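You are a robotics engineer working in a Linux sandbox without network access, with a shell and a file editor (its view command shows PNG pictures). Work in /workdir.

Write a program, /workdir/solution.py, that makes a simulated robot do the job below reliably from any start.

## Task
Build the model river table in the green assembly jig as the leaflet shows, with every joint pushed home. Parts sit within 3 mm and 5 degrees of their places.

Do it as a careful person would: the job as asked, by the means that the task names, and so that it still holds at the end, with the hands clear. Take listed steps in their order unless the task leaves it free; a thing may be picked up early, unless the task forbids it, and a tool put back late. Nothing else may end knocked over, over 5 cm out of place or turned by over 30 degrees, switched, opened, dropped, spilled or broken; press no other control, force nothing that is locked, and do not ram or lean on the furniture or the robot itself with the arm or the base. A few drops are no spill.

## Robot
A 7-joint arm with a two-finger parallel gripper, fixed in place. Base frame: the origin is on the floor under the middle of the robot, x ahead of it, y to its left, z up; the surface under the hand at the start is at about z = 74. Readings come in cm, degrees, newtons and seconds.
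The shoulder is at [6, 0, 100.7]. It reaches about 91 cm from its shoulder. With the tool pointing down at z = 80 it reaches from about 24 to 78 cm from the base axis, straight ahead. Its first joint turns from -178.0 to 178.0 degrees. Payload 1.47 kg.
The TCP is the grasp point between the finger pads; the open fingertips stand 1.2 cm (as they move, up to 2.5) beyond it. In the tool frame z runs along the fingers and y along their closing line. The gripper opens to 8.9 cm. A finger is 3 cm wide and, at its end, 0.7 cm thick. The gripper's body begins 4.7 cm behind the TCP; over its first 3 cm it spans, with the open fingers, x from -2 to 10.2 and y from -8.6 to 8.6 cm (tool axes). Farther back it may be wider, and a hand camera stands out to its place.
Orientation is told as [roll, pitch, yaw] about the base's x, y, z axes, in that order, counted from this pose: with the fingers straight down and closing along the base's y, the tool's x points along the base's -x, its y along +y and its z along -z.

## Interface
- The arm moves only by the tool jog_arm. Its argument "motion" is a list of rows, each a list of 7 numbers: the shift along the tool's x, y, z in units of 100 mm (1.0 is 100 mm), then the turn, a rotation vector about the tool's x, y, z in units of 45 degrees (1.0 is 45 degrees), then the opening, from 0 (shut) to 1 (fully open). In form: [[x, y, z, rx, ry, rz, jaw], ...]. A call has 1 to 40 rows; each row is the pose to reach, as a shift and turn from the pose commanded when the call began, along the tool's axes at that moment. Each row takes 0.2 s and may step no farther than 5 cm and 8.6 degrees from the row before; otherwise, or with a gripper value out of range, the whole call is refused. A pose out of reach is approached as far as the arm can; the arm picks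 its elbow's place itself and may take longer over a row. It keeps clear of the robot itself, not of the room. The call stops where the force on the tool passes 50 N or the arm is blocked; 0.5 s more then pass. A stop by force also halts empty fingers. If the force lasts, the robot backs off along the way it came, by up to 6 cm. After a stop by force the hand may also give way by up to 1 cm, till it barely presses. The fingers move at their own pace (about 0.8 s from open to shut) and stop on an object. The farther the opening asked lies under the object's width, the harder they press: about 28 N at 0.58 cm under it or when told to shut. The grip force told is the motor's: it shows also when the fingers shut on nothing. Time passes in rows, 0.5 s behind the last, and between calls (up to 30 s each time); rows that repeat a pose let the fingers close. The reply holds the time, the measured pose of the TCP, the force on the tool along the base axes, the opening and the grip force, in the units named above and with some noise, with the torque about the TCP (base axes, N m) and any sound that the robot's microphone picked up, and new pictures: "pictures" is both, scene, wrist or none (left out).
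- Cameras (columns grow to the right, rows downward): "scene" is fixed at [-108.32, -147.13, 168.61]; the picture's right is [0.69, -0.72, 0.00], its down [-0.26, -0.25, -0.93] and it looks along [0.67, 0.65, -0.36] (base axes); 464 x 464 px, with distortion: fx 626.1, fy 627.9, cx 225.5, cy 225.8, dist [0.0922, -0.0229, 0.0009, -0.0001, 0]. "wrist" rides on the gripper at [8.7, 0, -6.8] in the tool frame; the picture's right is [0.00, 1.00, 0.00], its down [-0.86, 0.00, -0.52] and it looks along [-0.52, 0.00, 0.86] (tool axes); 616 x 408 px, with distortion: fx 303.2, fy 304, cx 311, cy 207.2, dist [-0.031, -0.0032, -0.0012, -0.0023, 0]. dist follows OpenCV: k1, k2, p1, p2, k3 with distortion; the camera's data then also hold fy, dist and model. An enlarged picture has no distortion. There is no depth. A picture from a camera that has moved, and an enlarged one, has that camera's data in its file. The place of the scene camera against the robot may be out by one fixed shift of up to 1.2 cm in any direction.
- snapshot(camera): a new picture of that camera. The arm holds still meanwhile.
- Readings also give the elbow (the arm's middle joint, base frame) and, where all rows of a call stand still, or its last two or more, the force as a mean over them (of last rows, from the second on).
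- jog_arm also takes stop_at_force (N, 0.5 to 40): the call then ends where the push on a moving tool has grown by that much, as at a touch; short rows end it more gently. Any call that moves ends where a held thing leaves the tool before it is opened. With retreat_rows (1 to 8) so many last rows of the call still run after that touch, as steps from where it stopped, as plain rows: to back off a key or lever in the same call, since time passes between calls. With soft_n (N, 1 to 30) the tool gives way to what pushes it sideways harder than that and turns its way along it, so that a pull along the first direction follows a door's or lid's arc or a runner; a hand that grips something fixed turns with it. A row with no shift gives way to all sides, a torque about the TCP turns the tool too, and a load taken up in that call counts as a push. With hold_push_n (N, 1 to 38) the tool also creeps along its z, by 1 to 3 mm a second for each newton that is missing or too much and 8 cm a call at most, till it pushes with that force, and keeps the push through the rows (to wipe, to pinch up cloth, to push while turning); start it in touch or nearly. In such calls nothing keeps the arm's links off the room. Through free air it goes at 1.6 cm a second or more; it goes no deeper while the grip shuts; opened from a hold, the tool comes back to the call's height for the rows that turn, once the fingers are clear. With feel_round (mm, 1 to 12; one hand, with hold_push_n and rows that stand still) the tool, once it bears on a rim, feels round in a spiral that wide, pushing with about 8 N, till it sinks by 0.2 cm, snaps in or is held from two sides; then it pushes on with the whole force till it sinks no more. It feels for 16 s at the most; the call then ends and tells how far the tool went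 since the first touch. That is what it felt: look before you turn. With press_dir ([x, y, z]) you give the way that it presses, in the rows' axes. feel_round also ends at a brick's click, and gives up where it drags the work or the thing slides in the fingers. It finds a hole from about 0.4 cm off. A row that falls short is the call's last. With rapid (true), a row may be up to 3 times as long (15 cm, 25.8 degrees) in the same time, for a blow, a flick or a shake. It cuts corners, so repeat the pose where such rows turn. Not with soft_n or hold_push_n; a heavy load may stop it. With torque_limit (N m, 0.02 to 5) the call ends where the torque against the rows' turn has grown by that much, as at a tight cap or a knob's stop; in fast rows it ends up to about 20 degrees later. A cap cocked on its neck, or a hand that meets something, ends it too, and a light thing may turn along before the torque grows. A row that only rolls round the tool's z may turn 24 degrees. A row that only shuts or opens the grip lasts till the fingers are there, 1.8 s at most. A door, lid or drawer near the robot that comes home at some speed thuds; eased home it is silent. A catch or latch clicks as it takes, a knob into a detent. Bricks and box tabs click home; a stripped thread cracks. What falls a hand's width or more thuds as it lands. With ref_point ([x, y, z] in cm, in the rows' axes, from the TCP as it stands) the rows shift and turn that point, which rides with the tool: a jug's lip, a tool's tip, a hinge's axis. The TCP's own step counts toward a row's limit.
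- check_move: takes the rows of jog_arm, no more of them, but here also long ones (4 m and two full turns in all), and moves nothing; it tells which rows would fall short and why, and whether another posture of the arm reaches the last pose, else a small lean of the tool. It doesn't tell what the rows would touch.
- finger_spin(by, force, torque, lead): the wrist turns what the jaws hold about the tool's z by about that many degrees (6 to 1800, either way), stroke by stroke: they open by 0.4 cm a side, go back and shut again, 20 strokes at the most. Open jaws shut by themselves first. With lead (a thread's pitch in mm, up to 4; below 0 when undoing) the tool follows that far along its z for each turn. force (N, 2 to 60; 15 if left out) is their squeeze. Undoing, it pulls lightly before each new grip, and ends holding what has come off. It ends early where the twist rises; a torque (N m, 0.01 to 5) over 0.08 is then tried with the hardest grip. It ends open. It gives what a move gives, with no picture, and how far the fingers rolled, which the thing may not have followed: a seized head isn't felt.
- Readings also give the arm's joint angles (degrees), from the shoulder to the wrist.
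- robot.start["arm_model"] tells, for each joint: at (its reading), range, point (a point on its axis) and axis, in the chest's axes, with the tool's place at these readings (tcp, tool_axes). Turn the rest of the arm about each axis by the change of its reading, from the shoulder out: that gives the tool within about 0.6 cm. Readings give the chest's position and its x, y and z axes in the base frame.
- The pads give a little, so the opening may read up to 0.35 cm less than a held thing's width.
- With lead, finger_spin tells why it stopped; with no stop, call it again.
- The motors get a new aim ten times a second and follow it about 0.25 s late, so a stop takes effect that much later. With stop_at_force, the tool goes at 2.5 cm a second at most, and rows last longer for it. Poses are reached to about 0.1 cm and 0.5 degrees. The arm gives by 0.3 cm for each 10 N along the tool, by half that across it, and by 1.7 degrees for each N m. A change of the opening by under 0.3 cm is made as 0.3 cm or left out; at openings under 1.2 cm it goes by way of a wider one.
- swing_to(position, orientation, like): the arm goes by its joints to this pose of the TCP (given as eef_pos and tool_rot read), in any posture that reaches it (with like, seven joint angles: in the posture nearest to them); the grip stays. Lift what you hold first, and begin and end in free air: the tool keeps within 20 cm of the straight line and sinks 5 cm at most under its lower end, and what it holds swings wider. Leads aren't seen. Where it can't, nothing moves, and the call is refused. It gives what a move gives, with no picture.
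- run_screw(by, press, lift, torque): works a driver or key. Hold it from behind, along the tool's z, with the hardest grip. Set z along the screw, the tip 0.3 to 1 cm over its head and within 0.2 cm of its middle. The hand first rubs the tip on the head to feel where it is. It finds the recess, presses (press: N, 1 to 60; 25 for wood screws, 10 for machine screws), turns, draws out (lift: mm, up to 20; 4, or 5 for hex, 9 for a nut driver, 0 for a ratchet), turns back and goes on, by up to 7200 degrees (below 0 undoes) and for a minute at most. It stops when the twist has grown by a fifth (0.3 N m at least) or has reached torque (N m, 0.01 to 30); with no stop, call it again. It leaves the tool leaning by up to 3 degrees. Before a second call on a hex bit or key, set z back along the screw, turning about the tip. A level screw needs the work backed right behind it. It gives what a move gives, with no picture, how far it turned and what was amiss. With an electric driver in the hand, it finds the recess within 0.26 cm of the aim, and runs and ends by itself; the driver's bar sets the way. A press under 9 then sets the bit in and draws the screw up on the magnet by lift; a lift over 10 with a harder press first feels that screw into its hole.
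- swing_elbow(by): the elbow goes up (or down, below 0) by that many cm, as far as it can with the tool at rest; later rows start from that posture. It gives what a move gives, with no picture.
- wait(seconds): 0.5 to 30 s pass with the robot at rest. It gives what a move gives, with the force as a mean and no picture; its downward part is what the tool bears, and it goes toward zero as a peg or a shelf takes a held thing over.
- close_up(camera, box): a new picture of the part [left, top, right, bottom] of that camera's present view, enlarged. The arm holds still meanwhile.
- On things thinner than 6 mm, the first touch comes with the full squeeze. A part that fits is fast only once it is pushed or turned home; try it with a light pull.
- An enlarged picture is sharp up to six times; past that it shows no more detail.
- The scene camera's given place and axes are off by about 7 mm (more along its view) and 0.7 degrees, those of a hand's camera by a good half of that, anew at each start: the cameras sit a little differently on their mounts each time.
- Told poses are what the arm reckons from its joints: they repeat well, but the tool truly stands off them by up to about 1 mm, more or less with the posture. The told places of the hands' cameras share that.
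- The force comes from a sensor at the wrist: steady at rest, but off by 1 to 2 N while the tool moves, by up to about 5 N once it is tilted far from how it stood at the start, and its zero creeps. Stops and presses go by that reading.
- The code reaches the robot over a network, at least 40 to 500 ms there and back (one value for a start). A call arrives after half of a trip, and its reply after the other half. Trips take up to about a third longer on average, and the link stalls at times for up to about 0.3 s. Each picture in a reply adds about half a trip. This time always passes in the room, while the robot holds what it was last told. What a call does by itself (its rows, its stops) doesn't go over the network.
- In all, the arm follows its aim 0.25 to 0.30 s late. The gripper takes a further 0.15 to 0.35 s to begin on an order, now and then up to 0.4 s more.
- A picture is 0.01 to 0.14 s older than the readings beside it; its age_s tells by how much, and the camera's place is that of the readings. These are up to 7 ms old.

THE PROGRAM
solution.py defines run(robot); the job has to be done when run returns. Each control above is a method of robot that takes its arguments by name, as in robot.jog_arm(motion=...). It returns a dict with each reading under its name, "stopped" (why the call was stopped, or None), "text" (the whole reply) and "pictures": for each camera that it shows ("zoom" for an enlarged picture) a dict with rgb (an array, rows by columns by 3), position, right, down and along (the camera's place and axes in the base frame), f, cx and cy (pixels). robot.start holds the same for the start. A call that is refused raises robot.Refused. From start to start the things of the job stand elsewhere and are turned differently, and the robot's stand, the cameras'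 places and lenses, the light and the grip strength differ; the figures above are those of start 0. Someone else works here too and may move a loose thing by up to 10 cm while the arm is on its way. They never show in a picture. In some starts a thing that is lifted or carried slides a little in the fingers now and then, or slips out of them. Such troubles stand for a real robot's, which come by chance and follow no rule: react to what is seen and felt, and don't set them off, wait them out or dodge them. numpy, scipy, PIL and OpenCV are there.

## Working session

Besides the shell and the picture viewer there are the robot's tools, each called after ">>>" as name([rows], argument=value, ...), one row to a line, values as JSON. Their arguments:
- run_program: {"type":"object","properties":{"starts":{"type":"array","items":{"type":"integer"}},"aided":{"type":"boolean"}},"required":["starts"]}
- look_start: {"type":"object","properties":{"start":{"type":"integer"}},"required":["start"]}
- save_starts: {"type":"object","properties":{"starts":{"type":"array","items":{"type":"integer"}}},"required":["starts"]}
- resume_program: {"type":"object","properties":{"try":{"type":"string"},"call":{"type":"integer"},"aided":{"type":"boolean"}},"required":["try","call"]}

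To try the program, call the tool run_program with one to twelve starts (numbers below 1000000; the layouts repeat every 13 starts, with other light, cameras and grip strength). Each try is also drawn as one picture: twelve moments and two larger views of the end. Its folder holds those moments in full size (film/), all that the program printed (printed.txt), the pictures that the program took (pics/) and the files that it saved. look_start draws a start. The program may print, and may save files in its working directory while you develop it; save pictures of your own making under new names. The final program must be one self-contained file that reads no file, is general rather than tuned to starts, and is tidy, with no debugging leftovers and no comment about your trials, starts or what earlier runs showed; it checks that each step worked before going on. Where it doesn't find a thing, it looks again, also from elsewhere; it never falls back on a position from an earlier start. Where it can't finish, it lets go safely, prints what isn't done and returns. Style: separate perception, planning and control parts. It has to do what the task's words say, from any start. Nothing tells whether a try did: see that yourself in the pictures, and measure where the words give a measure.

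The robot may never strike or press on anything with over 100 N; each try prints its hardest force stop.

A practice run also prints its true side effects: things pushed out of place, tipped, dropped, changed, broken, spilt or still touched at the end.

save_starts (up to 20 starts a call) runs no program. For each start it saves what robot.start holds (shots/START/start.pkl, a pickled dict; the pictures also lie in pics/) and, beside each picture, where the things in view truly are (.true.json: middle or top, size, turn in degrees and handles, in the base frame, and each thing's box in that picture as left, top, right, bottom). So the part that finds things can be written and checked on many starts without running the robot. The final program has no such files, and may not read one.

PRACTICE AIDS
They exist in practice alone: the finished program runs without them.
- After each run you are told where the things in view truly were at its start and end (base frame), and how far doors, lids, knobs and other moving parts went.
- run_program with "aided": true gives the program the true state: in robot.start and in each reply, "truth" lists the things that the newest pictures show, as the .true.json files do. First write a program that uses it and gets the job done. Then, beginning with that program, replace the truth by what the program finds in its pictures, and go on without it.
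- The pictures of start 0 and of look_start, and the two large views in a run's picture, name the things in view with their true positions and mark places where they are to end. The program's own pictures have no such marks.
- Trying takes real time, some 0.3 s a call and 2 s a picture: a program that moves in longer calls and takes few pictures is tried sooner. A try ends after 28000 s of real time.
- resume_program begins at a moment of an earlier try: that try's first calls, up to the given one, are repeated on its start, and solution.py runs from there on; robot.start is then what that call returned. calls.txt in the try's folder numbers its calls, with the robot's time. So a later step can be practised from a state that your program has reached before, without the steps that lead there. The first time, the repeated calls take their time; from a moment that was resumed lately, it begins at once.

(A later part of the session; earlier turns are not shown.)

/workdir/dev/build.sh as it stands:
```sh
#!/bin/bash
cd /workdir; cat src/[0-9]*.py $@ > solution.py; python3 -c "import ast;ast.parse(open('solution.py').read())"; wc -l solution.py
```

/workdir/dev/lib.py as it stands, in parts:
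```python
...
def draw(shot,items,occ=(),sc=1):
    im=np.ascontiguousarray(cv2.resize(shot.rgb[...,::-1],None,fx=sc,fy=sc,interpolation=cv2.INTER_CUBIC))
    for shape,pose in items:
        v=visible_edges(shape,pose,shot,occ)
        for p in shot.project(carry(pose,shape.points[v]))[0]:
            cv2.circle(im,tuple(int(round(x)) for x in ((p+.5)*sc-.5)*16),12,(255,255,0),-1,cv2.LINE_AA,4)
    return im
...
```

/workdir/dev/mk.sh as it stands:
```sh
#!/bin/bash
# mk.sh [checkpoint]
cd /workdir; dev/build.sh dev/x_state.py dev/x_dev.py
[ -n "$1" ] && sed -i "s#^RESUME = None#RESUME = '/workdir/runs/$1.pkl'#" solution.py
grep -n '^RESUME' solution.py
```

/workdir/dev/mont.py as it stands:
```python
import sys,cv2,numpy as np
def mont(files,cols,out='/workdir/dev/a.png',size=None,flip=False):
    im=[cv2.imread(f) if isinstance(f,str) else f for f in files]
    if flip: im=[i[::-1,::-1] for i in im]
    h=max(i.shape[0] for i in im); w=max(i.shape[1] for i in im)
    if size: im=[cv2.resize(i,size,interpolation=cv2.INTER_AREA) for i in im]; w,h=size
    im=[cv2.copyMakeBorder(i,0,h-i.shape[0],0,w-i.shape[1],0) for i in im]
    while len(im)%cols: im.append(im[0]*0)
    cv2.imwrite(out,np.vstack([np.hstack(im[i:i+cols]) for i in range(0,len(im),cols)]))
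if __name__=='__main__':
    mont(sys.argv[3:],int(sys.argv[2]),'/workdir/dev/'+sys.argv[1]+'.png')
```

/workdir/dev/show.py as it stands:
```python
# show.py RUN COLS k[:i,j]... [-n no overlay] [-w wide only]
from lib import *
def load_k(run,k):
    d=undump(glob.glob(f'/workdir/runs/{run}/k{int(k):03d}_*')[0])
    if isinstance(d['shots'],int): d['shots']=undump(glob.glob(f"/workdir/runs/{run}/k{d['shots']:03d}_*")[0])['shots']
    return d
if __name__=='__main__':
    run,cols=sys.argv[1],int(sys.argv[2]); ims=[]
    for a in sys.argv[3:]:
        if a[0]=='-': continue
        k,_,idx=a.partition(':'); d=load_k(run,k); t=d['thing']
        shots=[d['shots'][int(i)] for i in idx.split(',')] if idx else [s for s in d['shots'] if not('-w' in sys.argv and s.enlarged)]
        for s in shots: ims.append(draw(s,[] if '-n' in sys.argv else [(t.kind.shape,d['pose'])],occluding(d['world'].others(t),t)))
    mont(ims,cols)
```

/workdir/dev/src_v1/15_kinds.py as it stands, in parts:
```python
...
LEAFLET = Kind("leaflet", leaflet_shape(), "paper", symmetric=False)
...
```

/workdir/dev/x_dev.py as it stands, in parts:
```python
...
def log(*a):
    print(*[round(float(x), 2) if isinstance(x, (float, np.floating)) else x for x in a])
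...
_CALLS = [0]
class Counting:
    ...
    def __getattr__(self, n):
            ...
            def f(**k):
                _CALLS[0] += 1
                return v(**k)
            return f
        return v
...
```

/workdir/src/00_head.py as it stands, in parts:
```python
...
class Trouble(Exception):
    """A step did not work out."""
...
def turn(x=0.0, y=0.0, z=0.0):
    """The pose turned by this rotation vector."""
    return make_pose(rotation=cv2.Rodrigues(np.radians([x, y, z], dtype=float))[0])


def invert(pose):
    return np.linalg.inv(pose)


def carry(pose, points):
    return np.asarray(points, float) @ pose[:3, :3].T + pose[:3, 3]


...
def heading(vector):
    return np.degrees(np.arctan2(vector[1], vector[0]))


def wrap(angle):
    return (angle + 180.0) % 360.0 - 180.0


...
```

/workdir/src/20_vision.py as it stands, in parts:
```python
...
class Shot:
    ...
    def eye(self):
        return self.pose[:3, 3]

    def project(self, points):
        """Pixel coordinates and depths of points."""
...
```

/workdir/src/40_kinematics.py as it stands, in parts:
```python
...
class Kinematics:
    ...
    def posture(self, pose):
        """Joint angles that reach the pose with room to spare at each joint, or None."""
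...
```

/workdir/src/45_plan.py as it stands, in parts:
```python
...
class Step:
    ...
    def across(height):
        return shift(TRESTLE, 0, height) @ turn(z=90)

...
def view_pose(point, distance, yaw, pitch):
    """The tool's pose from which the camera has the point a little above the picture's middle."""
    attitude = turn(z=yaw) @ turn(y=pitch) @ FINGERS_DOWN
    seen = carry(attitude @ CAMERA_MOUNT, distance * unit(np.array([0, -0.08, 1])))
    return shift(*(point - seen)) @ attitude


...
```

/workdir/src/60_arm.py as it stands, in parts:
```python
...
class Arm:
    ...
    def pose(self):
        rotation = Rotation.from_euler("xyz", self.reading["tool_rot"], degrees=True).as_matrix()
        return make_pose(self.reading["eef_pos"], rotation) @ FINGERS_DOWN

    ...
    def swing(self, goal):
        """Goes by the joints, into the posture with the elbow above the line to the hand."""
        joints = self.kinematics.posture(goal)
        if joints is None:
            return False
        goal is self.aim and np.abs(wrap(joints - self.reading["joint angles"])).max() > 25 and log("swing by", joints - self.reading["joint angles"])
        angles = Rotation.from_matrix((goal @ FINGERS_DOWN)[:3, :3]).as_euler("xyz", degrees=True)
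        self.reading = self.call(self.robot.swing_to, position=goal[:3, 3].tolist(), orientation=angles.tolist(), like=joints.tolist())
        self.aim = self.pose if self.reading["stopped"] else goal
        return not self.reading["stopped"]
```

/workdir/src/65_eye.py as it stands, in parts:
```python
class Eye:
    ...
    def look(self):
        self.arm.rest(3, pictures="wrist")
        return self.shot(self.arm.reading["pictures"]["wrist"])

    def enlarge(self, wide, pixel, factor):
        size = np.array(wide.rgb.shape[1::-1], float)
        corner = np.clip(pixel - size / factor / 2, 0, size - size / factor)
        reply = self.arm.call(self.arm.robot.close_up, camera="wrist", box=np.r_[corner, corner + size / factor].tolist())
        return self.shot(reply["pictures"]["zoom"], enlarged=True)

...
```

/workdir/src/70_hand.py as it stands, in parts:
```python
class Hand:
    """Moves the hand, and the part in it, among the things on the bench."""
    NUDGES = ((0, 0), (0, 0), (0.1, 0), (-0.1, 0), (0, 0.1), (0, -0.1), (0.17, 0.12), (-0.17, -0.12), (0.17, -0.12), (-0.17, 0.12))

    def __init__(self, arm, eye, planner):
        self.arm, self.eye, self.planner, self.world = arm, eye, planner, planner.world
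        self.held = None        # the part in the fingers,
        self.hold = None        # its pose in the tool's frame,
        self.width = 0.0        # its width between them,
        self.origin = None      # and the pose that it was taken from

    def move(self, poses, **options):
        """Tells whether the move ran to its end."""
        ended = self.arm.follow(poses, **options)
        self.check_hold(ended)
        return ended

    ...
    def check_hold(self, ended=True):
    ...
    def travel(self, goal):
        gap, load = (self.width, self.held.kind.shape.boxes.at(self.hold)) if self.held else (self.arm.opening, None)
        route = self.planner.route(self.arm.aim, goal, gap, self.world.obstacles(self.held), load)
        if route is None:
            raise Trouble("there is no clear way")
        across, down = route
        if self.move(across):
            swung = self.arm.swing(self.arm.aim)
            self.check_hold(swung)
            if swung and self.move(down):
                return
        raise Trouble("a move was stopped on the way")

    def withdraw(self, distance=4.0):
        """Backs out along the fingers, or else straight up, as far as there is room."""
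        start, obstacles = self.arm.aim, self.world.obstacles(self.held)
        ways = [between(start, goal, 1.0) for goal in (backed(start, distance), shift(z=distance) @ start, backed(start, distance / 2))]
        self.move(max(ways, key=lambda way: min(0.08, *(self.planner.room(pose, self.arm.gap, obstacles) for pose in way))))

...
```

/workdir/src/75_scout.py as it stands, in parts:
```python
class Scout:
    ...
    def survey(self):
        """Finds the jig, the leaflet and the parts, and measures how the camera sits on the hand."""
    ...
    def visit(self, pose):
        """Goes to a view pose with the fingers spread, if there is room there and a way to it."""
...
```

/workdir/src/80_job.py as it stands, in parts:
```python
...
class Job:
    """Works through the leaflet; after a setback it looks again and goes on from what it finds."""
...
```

```bash
cd /workdir; sed -n 22,62p runs/016_start5/printed.txt | cut -c1-170; sed -n 196,204p runs/016_start5/calls.txt; grep -c "swing by" runs/016_start*/printed.txt
```

```text
[k7] hold [-0.   -0.01 -0.01  0.04 -0.04 -0.03] 0.74 0.65
[c144]
==== relocate leg t 207.3
[k8] sight leg [ 0.11 -0.21 -0.01  0.04 -0.05 -0.21] 0.82 0.65
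at grip leg 0.0 7.0 True [ 0.01  0.02 -0.01  0.09  0.07 -0.2 ] 0.65 0.48 [ 0.01 -0.   -0.02 -0.09 -0.08 -0.28]
shut 5.6 5.6 28.1 [0.1, 0.0, 0.4]
[k9] hold [ 0.    0.01 -0.    0.05  0.02  0.06] 0.78 0.65
spot [ 53.5  12.5  74.    0.    0.  104.3]
[k10] hold [-0.   -0.    0.01 -0.05 -0.03  0.04] 0.87 0.76
stopped: stopped in row 12: the force on the tool changed by as much as was asked; the commanded pose now lies on the row's line, as far along as the tool got 0.13 0.22 [
[c176]
==== relocate foot t 260.4
[k11] sight foot [-0.25  0.04  0.05 -0.01  0.01 -0.08] 0.87 0.85
at grip foot 9.4 5.4 True [-0.04 -0.07  0.01  0.01 -0.05 -0.07] 0.7 0.57 [-0.04 -0.04  0.02 -0.59  0.09 -0.02]
shut 2.6 2.6 27.9 [-1.3, 0.3, 2.2]
[k12] hold [ 0.28  0.18 -0.29  0.01  0.04 -0.02] 0.65 0.19
spot [ 16.    47.5   74.     0.     0.   -53.45]
swing by [  99.    -44.9  -100.9    -4.53   46.02   21.63  -33.4 ]
Setback: the robot refused a call: it found no way there; nothing moved.
[c201]
spot [ 16.    47.5   74.     0.     0.   -53.65]
swing by [ 69.97 -27.69 -72.4   -5.09  53.83  23.63 -35.91]
[k13] hold [-0.    0.   -0.01  0.   -0.02 -0.13] 0.65 0.32
stopped: stopped in row 10: the force on the tool changed by as much as was asked; the commanded pose now lies on the row's line, as far along as the tool got 0.53 0.2 [-
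[c214]
==== step 1 foot t 320.5
[k14] sight foot [-0.03 -0.54 -0.03 -0.    0.01  0.77] 0.9 0.79
at grip foot 0.0 4.2 True [ 0.04  0.01 -0.   -0.1  -0.11 -0.07] 0.71 0.61 [ 0.02  0.   -0.03  0.22  0.03 -0.01]
shut 2.6 2.6 28.3 [0.3, 0.5, 0.4]
[k15] hold [-0.04  0.01 -0.   -0.01 -0.03 -0.14] 0.83 0.69
[k16] hold [-0.    0.    0.    0.01  0.03 -0.02] 0.89 0.85
hover (0, 0) [-0.04  0.02  0.   -0.08 -0.03  0.24]
stopped: stopped in row 13: the force on the tool changed by as much as was asked; the commanded pose now lies on the row's line, as far along as the tool got 0.19 0.24 [
down -0.01 [-0.   -0.    0.19  0.02 -0.03  0.24] [0.0, 0.0, 0.3]
[k17] inspect foot [-0.02 -0.02 -0.05  0.02 -0.19  0.3 ] 0.87 0.77 228.0
[c261]
==== step 2 foot rail t 377.4
[k18] sight foot rail [-0.1  -0.03  0.01 -0.    0.    0.  ] 0.88 0.67
at grip foot rail 0.0 3.2 True [ 0.01  0.   -0.07 -0.04 -0.1  -0.09] 0.89 0.59 [-0.01 -0.    0.03 -0.07 -0.12  0.05]
shut 1.6 1.6 27.5 [-0.2, -0.2, 0.2]
[k19] hold [-0.06 -0.   -0.01 -0.01 -0.05 -0.19] 0.79 0.64
196 294.1 s jog_arm
197 294.2 s close_up
198 294.3 s close_up
199 294.4 s close_up
200 303.5 s jog_arm
201 306.2 s jog_arm
202 309.0 s swing_to
203 310.0 s jog_arm
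204 311.2 s jog_arm
runs/016_start0/printed.txt:3
runs/016_start5/printed.txt:15
```

```bash
cd /workdir; cat > dev/ed.py <<'E'
def sub(f,a,b,n=1):
    f='/workdir/'+f; s=open(f).read(); assert s.count(a)>=1,(f,a); assert n!=1 or s.count(a)==1,(f,a,s.count(a)); open(f,'w').write(s.replace(a,b))
def between(f,a,b,new):
    f='/workdir/'+f; s=open(f).read(); i=s.index(a); j=s.index(b,i) if b else len(s); open(f,'w').write(s[:i]+new+s[j:])
E
cd dev; python3 - <<'E'
from ed import *
sub('src/60_arm.py','''        goal is self.aim and np.abs(wrap(joints - self.reading["joint angles"])).max() > 25 and log("swing by", joints - self.reading["joint angles"])
''','')
sub('src/60_arm.py','''        return not self.reading["stopped"]
''','''        return not self.reading["stopped"]

    def raise_elbow(self, allowed):
        """Rows let the elbow stray aside; beyond the allowed angle it is brought back. Tells whether nothing stopped that."""
        joints = self.kinematics.posture(self.aim)
        if joints is None or np.abs(wrap(joints - self.reading["joint angles"])).max() < allowed:
            return True
        np.abs(wrap(joints - self.reading["joint angles"])).max() > 40 and log("swing by", joints - self.reading["joint angles"])
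        try:
            return self.swing(self.aim)
        except Trouble:
            return True
''')
between('src/70_hand.py','        across, down = route','    def withdraw','''        across, down = route
        for first in range(0, len(across), self.STRETCH):
            ended = self.move(across[first:first + self.STRETCH]) and self.arm.raise_elbow(15 if across[first + self.STRETCH:] else 2)
            self.check_hold(ended)
            if not ended:
                raise Trouble("a move was stopped on the way")
        if not self.move(down):
            raise Trouble("a move was stopped on the way down")

''')
sub('src/70_hand.py','''    NUDGES = (''','''    STRETCH = 13                # rows of a long way after which the elbow and the hold are checked
    NUDGES = (''')
sub('dev/x_dev.py','''                _CALLS[0] += 1
                return v(**k)
''','''                r = v(**k)
                _CALLS[0] += 1
                return r
''')
E
cp ../runs/016_start5/c0671.pkl ../runs/016_start5/c0670.pkl; ./mk.sh 016_start5/c0670
```

```text
2030 solution.py
2019:RESUME = '/workdir/runs/016_start5/c0670.pkl'
```

>>> resume_program(try="016_start5", call=670)

```text
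start 5: the program ran to its end; ended at 1274 s after 274 calls; force stops 0; side effects: none; picture: runs/017_start5/film.png
truly, at the start (base frame, cm): table foot middle [53.7, 10.9, 75.3], turned -124.0 degrees; table leg middle [69.2, 27.2, 80.5], turned -46.0 degrees; tusk wedge middle [76.4, 19.8, 77.4], turned -46.0 degrees; top bearer middle [60.6, 14.1, 75.6], turned 44.0 degrees; walnut top half middle [29.1, 44.6, 74.8], turned 47.0 degrees; table foot middle [84.8, 34.9, 75.3], turned -123.0 degrees; table leg middle [72.7, 23.6, 80.5], turned -46.0 degrees; tusk wedge middle [79.4, 16.7, 77.4], turned -46.0 degrees; top bearer middle [62.9, -0.4, 75.6], turned -119.0 degrees; walnut top half middle [20.7, 70.8, 74.8], turned -141.0 degrees; foot rail middle [42.9, 28.6, 75.0], turned -42.0 degrees; slotted stretcher middle [34.5, 23.0, 75.1], turned 147.0 degrees; resin river middle [30.2, 63.7, 74.8], turned 43.0 degrees
truly, at the end (base frame, cm): table foot middle [54.5, 31.5, 76.2], turned -45.0 degrees; table leg middle [54.5, 31.6, 81.9], turned -45.0 degrees; tusk wedge middle [55.4, 30.7, 81.8], turned 135.0 degrees; top bearer middle [54.6, 31.6, 87.6], turned 135.0 degrees; walnut top half middle [50.8, 41.3, 88.4], turned -45.0 degrees; table foot middle [41.1, 44.9, 76.2], turned -45.0 degrees; table leg middle [41.1, 44.9, 81.9], turned 135.0 degrees; tusk wedge middle [40.3, 45.8, 81.8], turned -45.0 degrees; top bearer middle [41.1, 44.9, 87.6], turned -45.0 degrees; walnut top half middle [44.8, 35.2, 88.4], turned 135.0 degrees; foot rail middle [47.8, 38.2, 76.4], turned 135.0 degrees; slotted stretcher middle [47.8, 38.3, 81.6], turned 135.0 degrees; resin river middle [47.8, 38.3, 88.4], turned -45.0 degrees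; leaflet middle [66.2, 58.8, 87.3], turned -38.0 degrees
-0.01 -0.   -0.01 -0.09  0.09 -0.04] 0.86 0.81
hover (0, 0) [ 0.01 -0.01  0.04 -0.21  0.   -0.04]
down 0.0 [ 0.02 -0.01  0.05 -0.21 -0.   -0.06] [0.0, -0.1, -1.6]
righted [0.3, 0.1, -2.5]
lean 0.0 [-0.52 -0.46] [0.77 0.36 0.34 0.1  0.03]
[k10] inspect walnut half [-0.05  0.05 -0.06 -0.05  0.06  0.2 ] 0.63 0.47 525.75 0.01
[k11] inspect bearer [-0.09  0.14 -0.03 -0.56  0.79  0.51] 0.79 0.56 90.6 0.01
[k12] inspect bearer [-0.06  0.06 -0.03 -0.17 -0.64 -0.24] 0.7 0.45 90.2 0.01
[c806]
==== step 12 river t 1083.6
[k13] sight river [-0.01 -0.13 -0.08 -0.   -0.03 -0.03] 0.81 0.7
at grip river 0.0 5.86 True [ 0.01  0.01 -0.06 -0.08  0.1  -0.16] 0.94 0.8 [-0.05 -0.03 -0.03 -0.72 -0.15  0.11]
shut 4.28 4.26 27.8 [-0.3, -0.7, 0.3]
[k14] hold [-0.02 -0.01  0.   -0.09  0.02 -0.09] 0.86 0.8
[k15] hold [-0.    0.    0.   -0.11  0.08 -0.01] 0.9 0.77
hover (0, 0) [-0.03  0.02  0.04  0.04 -0.11  0.15]
down -0.0 [-0.04 -0.   -0.    0.04 -0.11  0.15] [0.1, -0.2, -2.8]
[k16] inspect river [-0.04  0.07 -0.05 -0.92  0.13 -0.03] 0.79 0.69 127.75 0.02
[c857]
[k17] inspect foot [-0.07  0.05 -0.01 -0.13 -0.07 -0.08] 0.82 0.68 81.0 0.02
[k18] inspect foot [-0.01  0.03 -0.02 -0.06 -0.16  0.1 ] 0.84 0.78 77.8 0.02
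[k19] inspect foot rail [-0.01  0.08 -0.    1.09 -0.22 -0.01] 0.75 0.47 105.4 0.02
doubt leg [ 0.13  0.04  0.01 -0.24 -0.19 -0.24] 0.98 0.9 11.8 [0.04 0.08 0.06 1.09 0.8  0.97]
[k20] inspect leg [-0.06  0.09  0.04  0.44 -0.09 -0.18] 0.74 0.61 112.8 0.02
doubt leg [-0.1   0.01 -0.    0.26  0.08  0.27] 0.96 0.84 14.0 [0.05 0.07 0.09 0.94 0.9  0.72]
[k21] inspect leg [ 0.03  0.08 -0.05  0.17  0.09  0.18] 0.85 0.71 105.8 0.02
[k22] inspect stretcher [-0.02  0.08  0.02  0.04 -0.18 -0.04] 0.96 0.69 43.2 0.02
doubt wedge [ 0.13 -0.11 -0.28 -0.22  0.24 -0.09] 0.0 0.0 0.0 [0.15 0.15 0.15 1.5  1.5  1.5 ]
[k23] inspect wedge [-0.17  0.09 -0.26  0.42 -0.71 -0.51] 0.84 0.72 24.9 0.02
doubt wedge [-0.01  0.14 -0.18  0.97  0.27 -0.77] 0.0 0.0 0.0 [0.15 0.15 0.15 1.5  1.5  1.5 ]
[k24] inspect wedge [ 0.11  0.11 -0.3   0.71  0.22 -0.89] 0.82 0.68 23.6 0.03
[k25] inspect bearer [-0.17  0.19 -0.02  0.44  0.93  0.39] 0.67 0.4 55.0 0.05
[k26] inspect bearer [-0.06  0.09 -0.07 -0.13 -0.67  0.54] 0.67 0.5 37.4 0.06
[k27] inspect walnut half [-0.15  0.07 -0.03 -0.44  0.    0.43] 0.74 0.63 258.25 0.01
[k28] inspect walnut half [-0.11  0.09 -0.03 -0.11 -0.    0.29] 0.79 0.52 321.25 0.01
[k29] inspect river [-0.1   0.05 -0.04 -0.11 -0.01  0.04] 0.82 0.67 204.25 0.01
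[c944]
RESULT True open [] cpu 39
```

```bash
cd /workdir; head -22 runs/017_start5/printed.txt | cut -c1-170
```

```text
==== step 10 walnut half t 911.9
[k1] sight walnut half [ 0.07 -0.09 -0.13  0.    0.01  0.19] 0.98 0.94
at grip walnut half 2.0 7.96 True [ 0.03 -0.02 -0.05 -0.02 -0.01  0.26] 0.86 0.64 [ 0.01 -0.    0.06  1.53 -0.29 -0.2 ]
shut 6.32 6.36 27.9 [0.3, 0.3, 0.0]
[k2] hold [-0.01  0.01 -0.03 -0.08 -0.08  0.04] 0.92 0.85
[k3] hold [ 0.02  0.   -0.01 -0.06  0.    0.02] 0.86 0.78
hover (0, 0) [-0.03  0.03  0.03 -0.06 -0.05  0.17]
down -0.06 [-0.01  0.06 -0.01 -0.16 -0.06  0.18] [-0.2, 0.3, -1.5]
lean -3.93 [-3.94 -3.91] [0.88 0.87 0.1  0.81 0.11]
[k4] inspect walnut half [-0.12  0.06 -0.02 -0.87  0.04  0.24] 0.62 0.46 404.0 0.01
[k5] inspect bearer [-0.09  0.05 -0.   -0.09  0.43  0.13] 0.76 0.6 362.2 0.01
[k6] inspect bearer [-0.02 -0.03 -0.01 -0.27 -0.25  0.48] 0.68 0.54 347.2 0.01
[c739]
==== step 11 walnut half t 993.0
[k7] sight walnut half [-0.13  0.07 -0.05 -0.    0.03  0.06] 0.93 0.88
at grip walnut half 0.0 6.57 True [-0.01  0.01  0.01  0.05  0.12  0.27] 0.85 0.67 [ 0.06 -0.   -0.06 -1.33 -0.86 -0.13]
shut 4.96 4.97 27.4 [0.2, -0.2, -0.1]
[k8] hold [-0.03  0.   -0.01 -0.07  0.07  0.28] 0.88 0.83
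[k9] hold [-0.01 -0.   -0.01 -0.09  0.09 -0.04] 0.86 0.81
hover (0, 0) [ 0.01 -0.01  0.04 -0.21  0.   -0.04]
down 0.0 [ 0.02 -0.01  0.05 -0.21 -0.   -0.06] [0.0, -0.1, -1.6]
righted [0.3, 0.1, -2.5]
```

View /workdir/runs/017_start5/film.png

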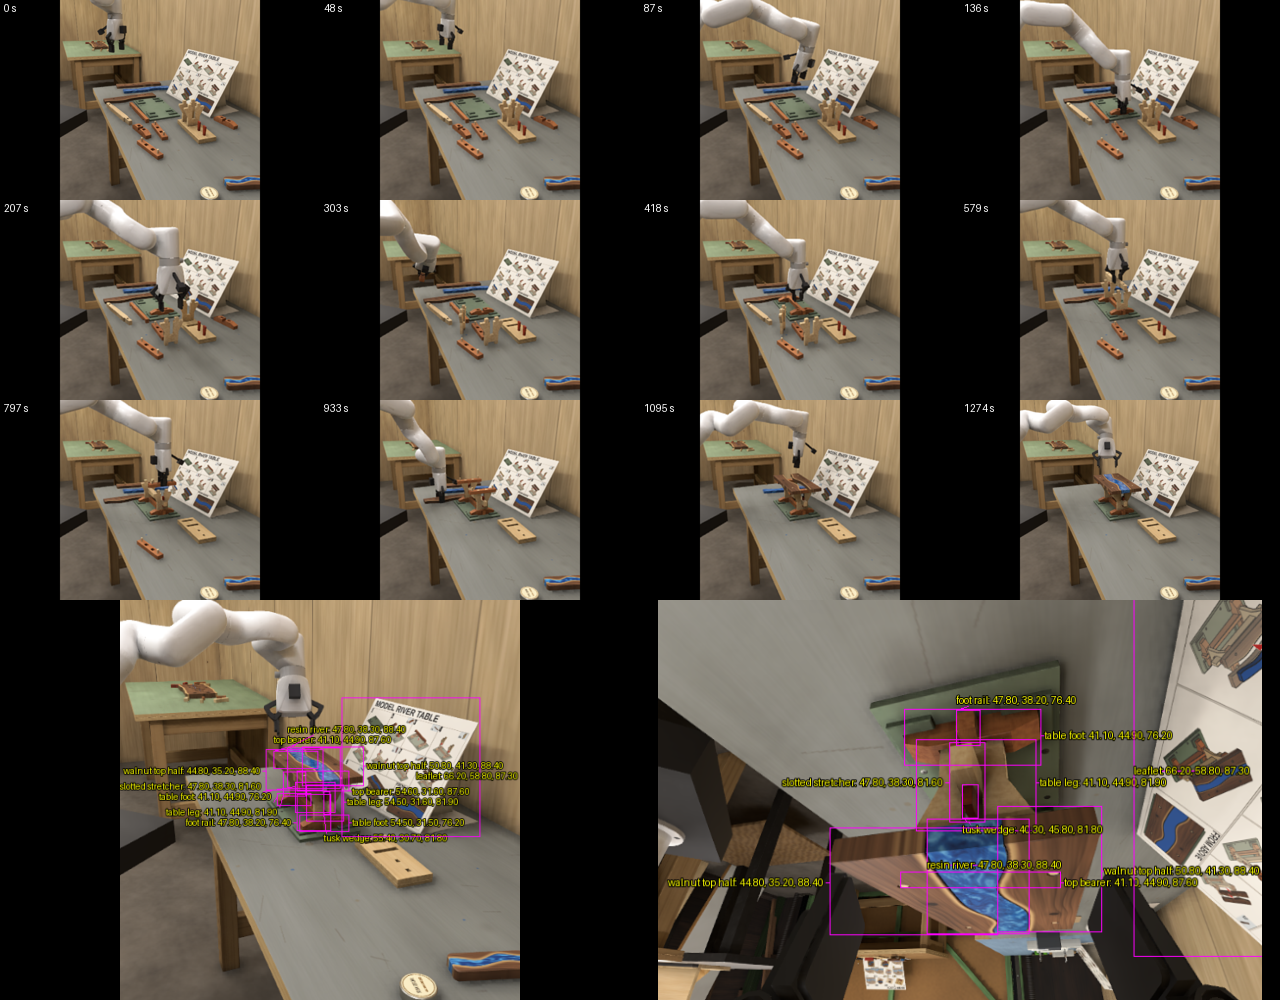

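```bash
cd /workdir; cat runs/004_start11/solution.py | tail -50; cd dev; python3 - <<'E'
from show import *
ims=[cv2.imread('../runs/004_start11/leaf_wrist.png')]
import os
for r,k in (('016_start5',None),):
    for f in sorted(glob.glob(f'../runs/{r}/k*stretcher*'))[:4]:
        d=load_k(r,os.path.basename(f)[1:4])
        print(f,len(d['shots']))
        if 'sight' in f or 'inspect' in f:
            ims+=[draw(s,[]) for s in d['shots'] if s.enlarged]
mont(ims[:9],3)
E
```

```text
import numpy as np, cv2, pickle, os, time
from scipy.spatial.transform import Rotation as Rot
R0=np.diag([-1.,1,-1])
def rpy2R(r): return Rot.from_euler('xyz',r,degrees=True).as_matrix()@R0
def R2rpy(R): return Rot.from_matrix(R@R0).as_euler('xyz',degrees=True)
class A:
    def __init__(s,robot):
        s.r=robot; s.last=robot.start; s.jaw=min(1,robot.start['finger_gap']/8.88); s.n=0
        s.p=np.array(s.last['eef_pos']); s.R=rpy2R(s.last['tool_rot'])
    def upd(s,r):
        if 'eef_pos' in r: s.last=r
        return r
    def go(s,p,R=None,jaw=None,step=4.0,**kw):
        R=s.R if R is None else R; p=np.array(p,float)
        if jaw is not None: s.jaw=jaw
        d=s.R.T@(p-s.p); rv=Rot.from_matrix(s.R.T@R).as_rotvec(degrees=True)
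        n=int(max(1,np.ceil(np.linalg.norm(d)/step),np.ceil(np.linalg.norm(rv)/8)))
        rows=[[*(d*k/n/10),*(rv*k/n/45),s.jaw] for k in range(1,n+1)]
        rows=[[float(v) for v in r] for r in rows]
        r=s.upd(s.r.jog_arm(motion=rows+[rows[-1]],**kw))
        if r['stopped']: 
            print('STOP',r['stopped']); s.p=np.array(r['eef_pos']); s.R=rpy2R(r['tool_rot'])
        else: s.p,s.R=p,R
        print('go',np.round(p,2),np.round(R2rpy(R),1),'->',r['eef_pos'],r['tool_rot'],r['joint angles'],r['contact_force'])
        return r
    def save(s,r,name):
        pickle.dump(r,open(name+'.pkl','wb'))
        for c,p in r['pictures'].items(): cv2.imwrite(f'{name}_{c}.png',p['rgb'][...,::-1])
    def snap(s,name,cam='wrist'):
        r=s.r.snapshot(camera=cam); s.save(r,name); return r
    def zoom(s,name,box,cam='wrist'):
        r=s.r.close_up(camera=cam,box=box); s.save(r,name); return r
def run(robot):
    a=A(robot)
    a.go([50,3,110],rpy2R([0,0,0]))
    r=a.go([62,3,112],rpy2R([0,-30,0]))
    ims=[]
    for y0,y1 in ((130,212),(50,132)):
        for x0 in (402,312,222,130):
            ims.append(robot.close_up(camera='wrist',box=[x0-4,y0,x0+98,y1])['pictures']['zoom']['rgb'][::-1,::-1])
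    for i,m in enumerate(ims): cv2.imwrite(f'p{i}.png',m[...,::-1])
    r=a.go([56,3,104],rpy2R([0,-24,0]))
    a.snap('leaf')
    a.zoom('l1',[300,0,500,140]);a.zoom('l2',[120,0,320,140])
../runs/016_start5/k030_sight_stretcher.pkl 4
../runs/016_start5/k031_hold_stretcher.pkl 3
../runs/016_start5/k032_hold_stretcher.pkl 3
../runs/016_start5/k033_inspect_stretcher.pkl 8
```

View /workdir/dev/a.png

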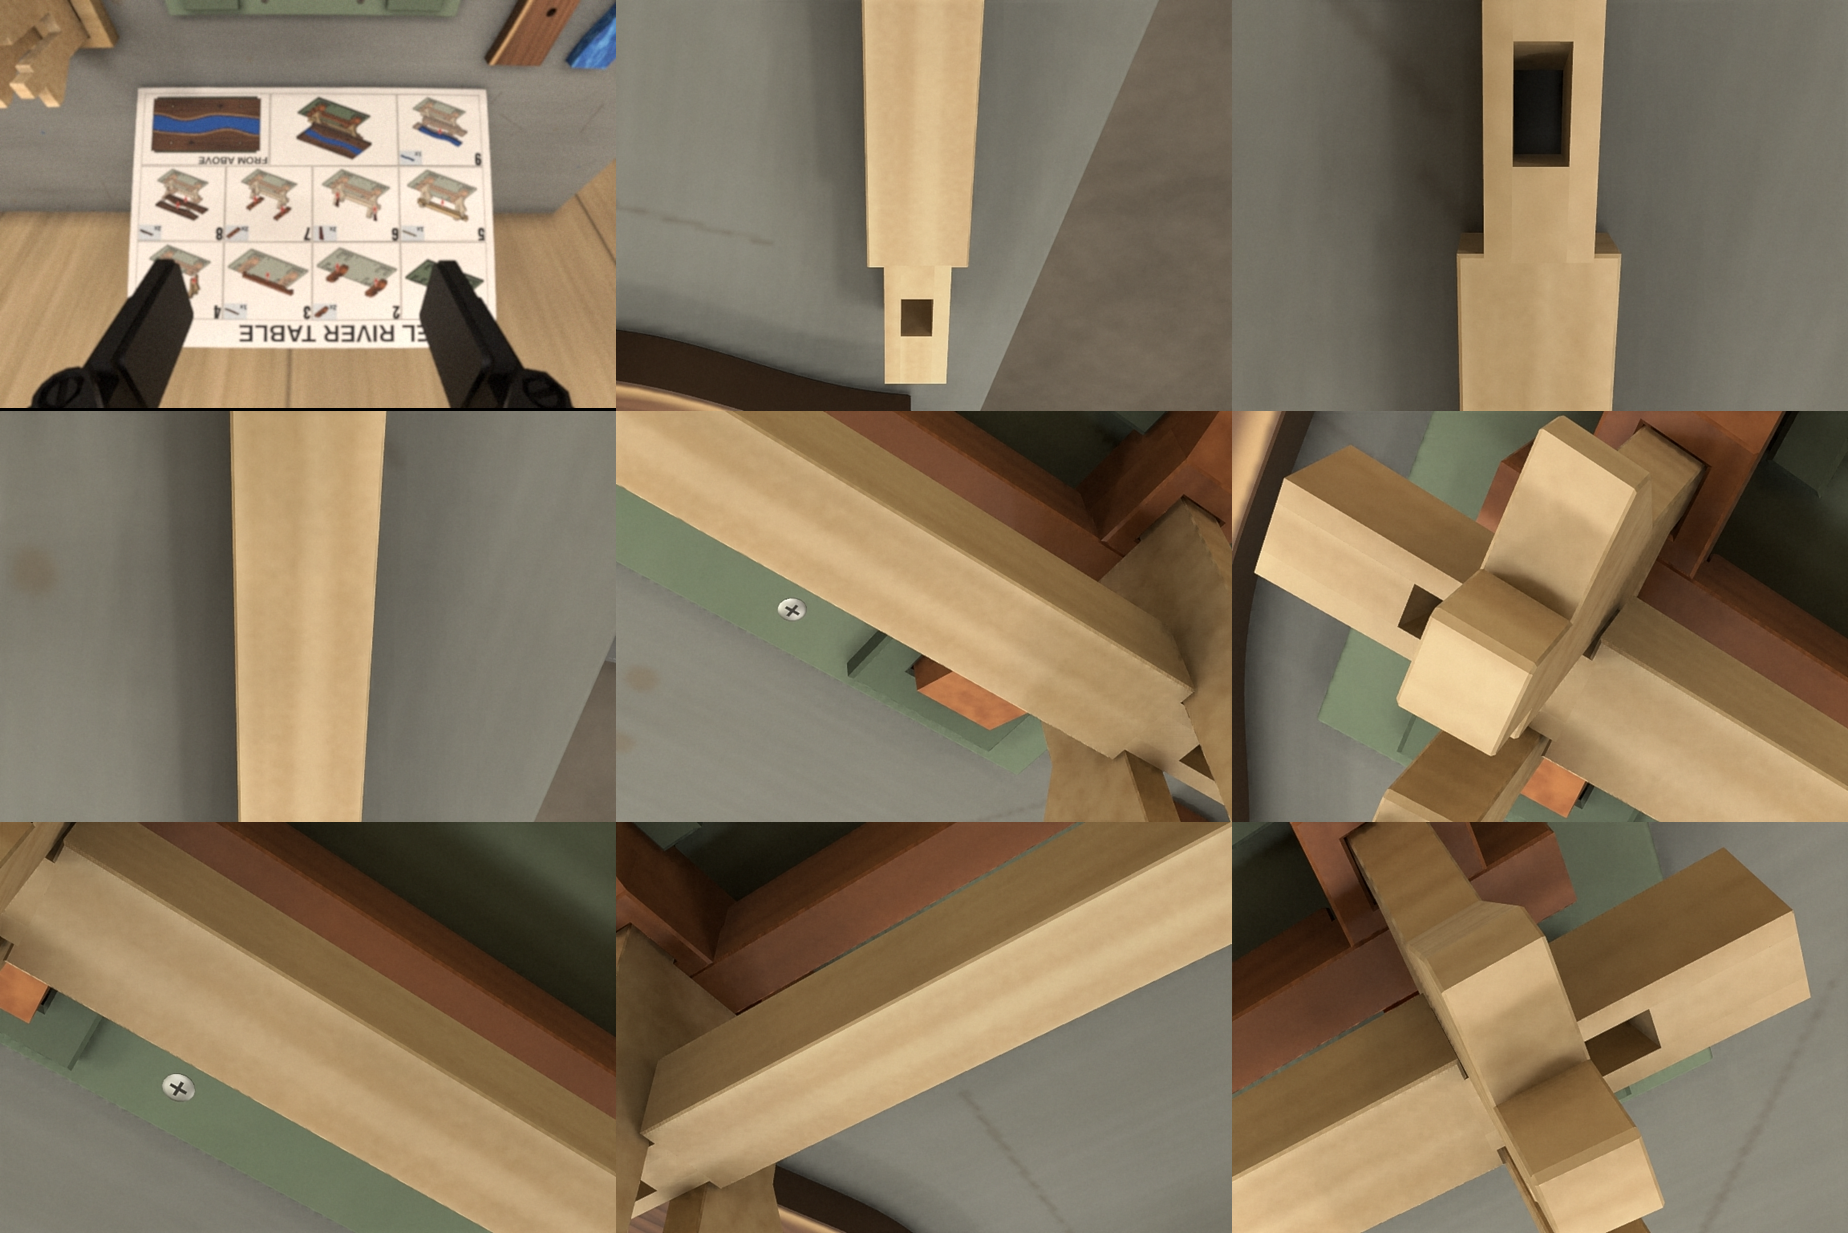

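```bash
cd /workdir/dev; python3 - <<'E'
from show import *
d=load_k('016_start5',30); s=[s for s in d['shots'] if s.enlarged][1]
def back(px,z):
    ray=s.pose[:3,:3]@np.r_[(np.array(px)-s.middle)/s.focal,1]; b=invert(d['pose']); e=carry(b,s.eye); r=b[:3,:3]@ray
    return e+r*(z-e[2])/r[2]
print(carry(invert(d['pose']),s.eye))
for px,z in (((281,41),2.2),((341,41),2.2),((281,166),2.2),((337,166),2.2),((283,70),0),((330,70),0),((282,154),0),((329,154),0)): print(px,z,back(px,z))
cv2.imwrite('a.png',cv2.resize(s.rgb[20:190,250:380,::-1],None,fx=5,fy=5,interpolation=cv2.INTER_CUBIC))
E
cat > x_leaf.py <<'E'
def run(robot):
    job=Job(robot); sc=job.scout; w=job.world
    sc.survey()
    leaf=[t for t in w.things if t.kind is LEAFLET][0]
    board=leaf.pose@turn(x=-26.8)
    h=heading(leaf.pose[:3,1]); n=0
    for x,z in ((-5,13.3),(5,13.3),(15,13.3),(-15,4.5),(-2.5,4.5)):
        p=carry(board,(x,0,z))
        for dist,pitch in ((15,-32),(18,-32),(18,-20),(22,-20),(26,-15)):
            if sc.visit(view_pose(p,dist,h,pitch)):
                wide=sc.eye.look(); n+=1; print(n,dist,pitch)
                cv2.imwrite(f'w{n}.png',wide.rgb[::-1,::-1,::-1])
                for j,(dx,dz,f) in enumerate(((0,0,1.6),(0,0,2.6),(2,-0.7,5),(-1.8,1,5))):
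                    s=sc.eye.enlarge(wide,wide.project(carry(board,(x+dx,0,z+dz)))[0],f*dist/15)
                    cv2.imwrite(f'z{n}_{j}.png',s.rgb[::-1,::-1,::-1])
                break
E
cd ..; dev/build.sh dev/x_state.py dev/x_dev.py dev/x_leaf.py
```

```text
[-11.32   -0.557  17.56 ]
(281, 41) 2.2 [-11.522  -0.394   2.2  ]
(341, 41) 2.2 [-11.523   0.397   2.2  ]
(281, 166) 2.2 [-10.046  -0.382   2.2  ]
(337, 166) 2.2 [-10.047   0.4     2.2  ]
(283, 70) 0 [-11.176  -0.337   0.   ]
(330, 70) 0 [-11.177   0.381   0.   ]
(282, 154) 0 [-10.034  -0.343   0.   ]
(329, 154) 0 [-10.035   0.403   0.   ]
2046 solution.py
```

View /workdir/dev/a.png

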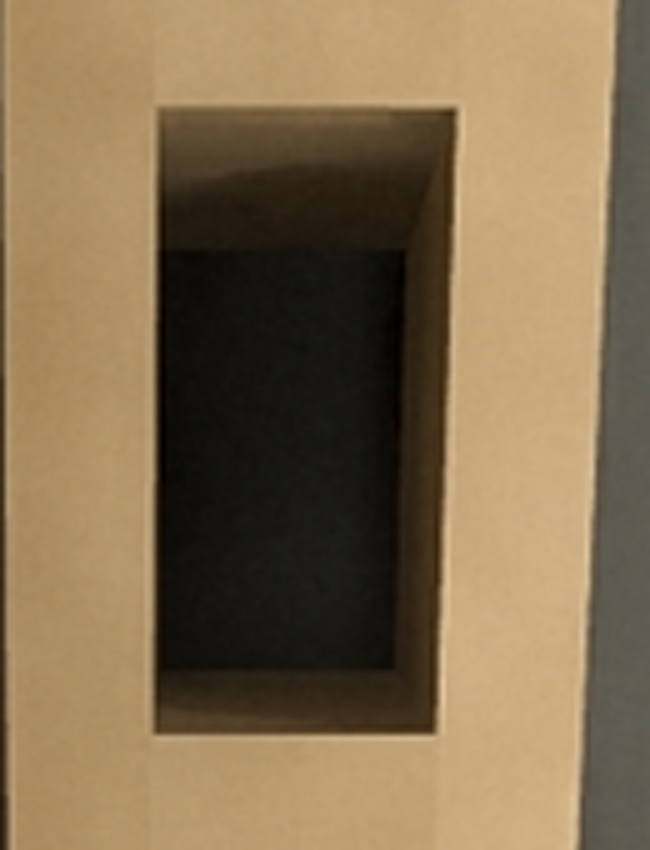

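>>> run_program(starts=[11])

```text
start 11: the program ran to its end; ended at 136 s after 106 calls; force stops 0; side effects: none; picture: runs/018_start11/film.png
truly, at the start (base frame, cm): table foot middle [36.2, -40.1, 75.3], turned 88.0 degrees; table leg middle [57.3, -19.8, 80.5], turned -90.0 degrees; tusk wedge middle [57.3, -30.1, 77.4], turned -90.0 degrees; top bearer middle [42.6, -23.8, 75.6], turned 124.0 degrees; walnut top half middle [48.3, 25.2, 74.8], turned 0.0 degrees; table foot middle [28.5, -23.2, 75.3], turned 173.0 degrees; table leg middle [57.3, -24.8, 80.5], turned -90.0 degrees; tusk wedge middle [57.3, -34.5, 77.4], turned -90.0 degrees; top bearer middle [49.4, -45.1, 75.6], turned -135.0 degrees; walnut top half middle [48.3, 43.2, 74.8], turned 0.0 degrees; foot rail middle [36.3, 3.0, 75.0], turned -67.0 degrees; slotted stretcher middle [27.1, 13.6, 75.1], turned 96.0 degrees; resin river middle [48.3, 34.7, 74.8], turned 0.0 degrees; slotted block middle [57.3, -27.3, 75.0], turned -90.0 degrees; leaflet middle [76.7, 3.2, 87.3], turned -90.0 degrees
truly, at the end (base frame, cm): table foot middle [36.2, -40.1, 75.3], turned 88.0 degrees; table leg middle [57.3, -19.8, 80.5], turned -90.0 degrees; tusk wedge middle [57.3, -30.1, 77.4], turned -90.0 degrees; top bearer middle [42.6, -23.8, 75.6], turned 124.0 degrees; walnut top half middle [48.3, 25.2, 74.8], turned 0.0 degrees; table foot middle [28.5, -23.2, 75.3], turned 173.0 degrees; table leg middle [57.3, -24.8, 80.5], turned -90.0 degrees; tusk wedge middle [57.3, -34.5, 77.4], turned -90.0 degrees; top bearer middle [49.4, -45.1, 75.6], turned -135.0 degrees; walnut top half middle [48.3, 43.2, 74.8], turned 0.0 degrees; foot rail middle [36.3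, 3.0, 75.0], turned -67.0 degrees; slotted stretcher middle [27.1, 13.6, 75.1], turned 96.0 degrees; resin river middle [48.3, 34.7, 74.8], turned 0.0 degrees; leaflet middle [76.7, 3.2, 87.3], turned -90.0 degrees; slotted block middle [57.3, -27.3, 75.0], turned -90.0 degrees
calibration 24 [ 0.1   0.31 -0.03  0.18  0.13 -0.45] [ 50.82   3.22  74.94   0.05  -0.06 -89.64] [0.01 0.02 0.03]
1 15 -32
2 15 -32
3 15 -32
```

```bash
cd /workdir/runs/018_start11; ls *.png; python3 ../../dev/mont.py a 3 z1_1.png z2_1.png z3_1.png z1_2.png z2_2.png z3_2.png z1_3.png z2_3.png z3_3.png
```

```text
film.png
w1.png
w2.png
w3.png
z1_0.png
z1_1.png
z1_2.png
z1_3.png
z2_0.png
z2_1.png
z2_2.png
z2_3.png
z3_0.png
z3_1.png
z3_2.png
z3_3.png
```

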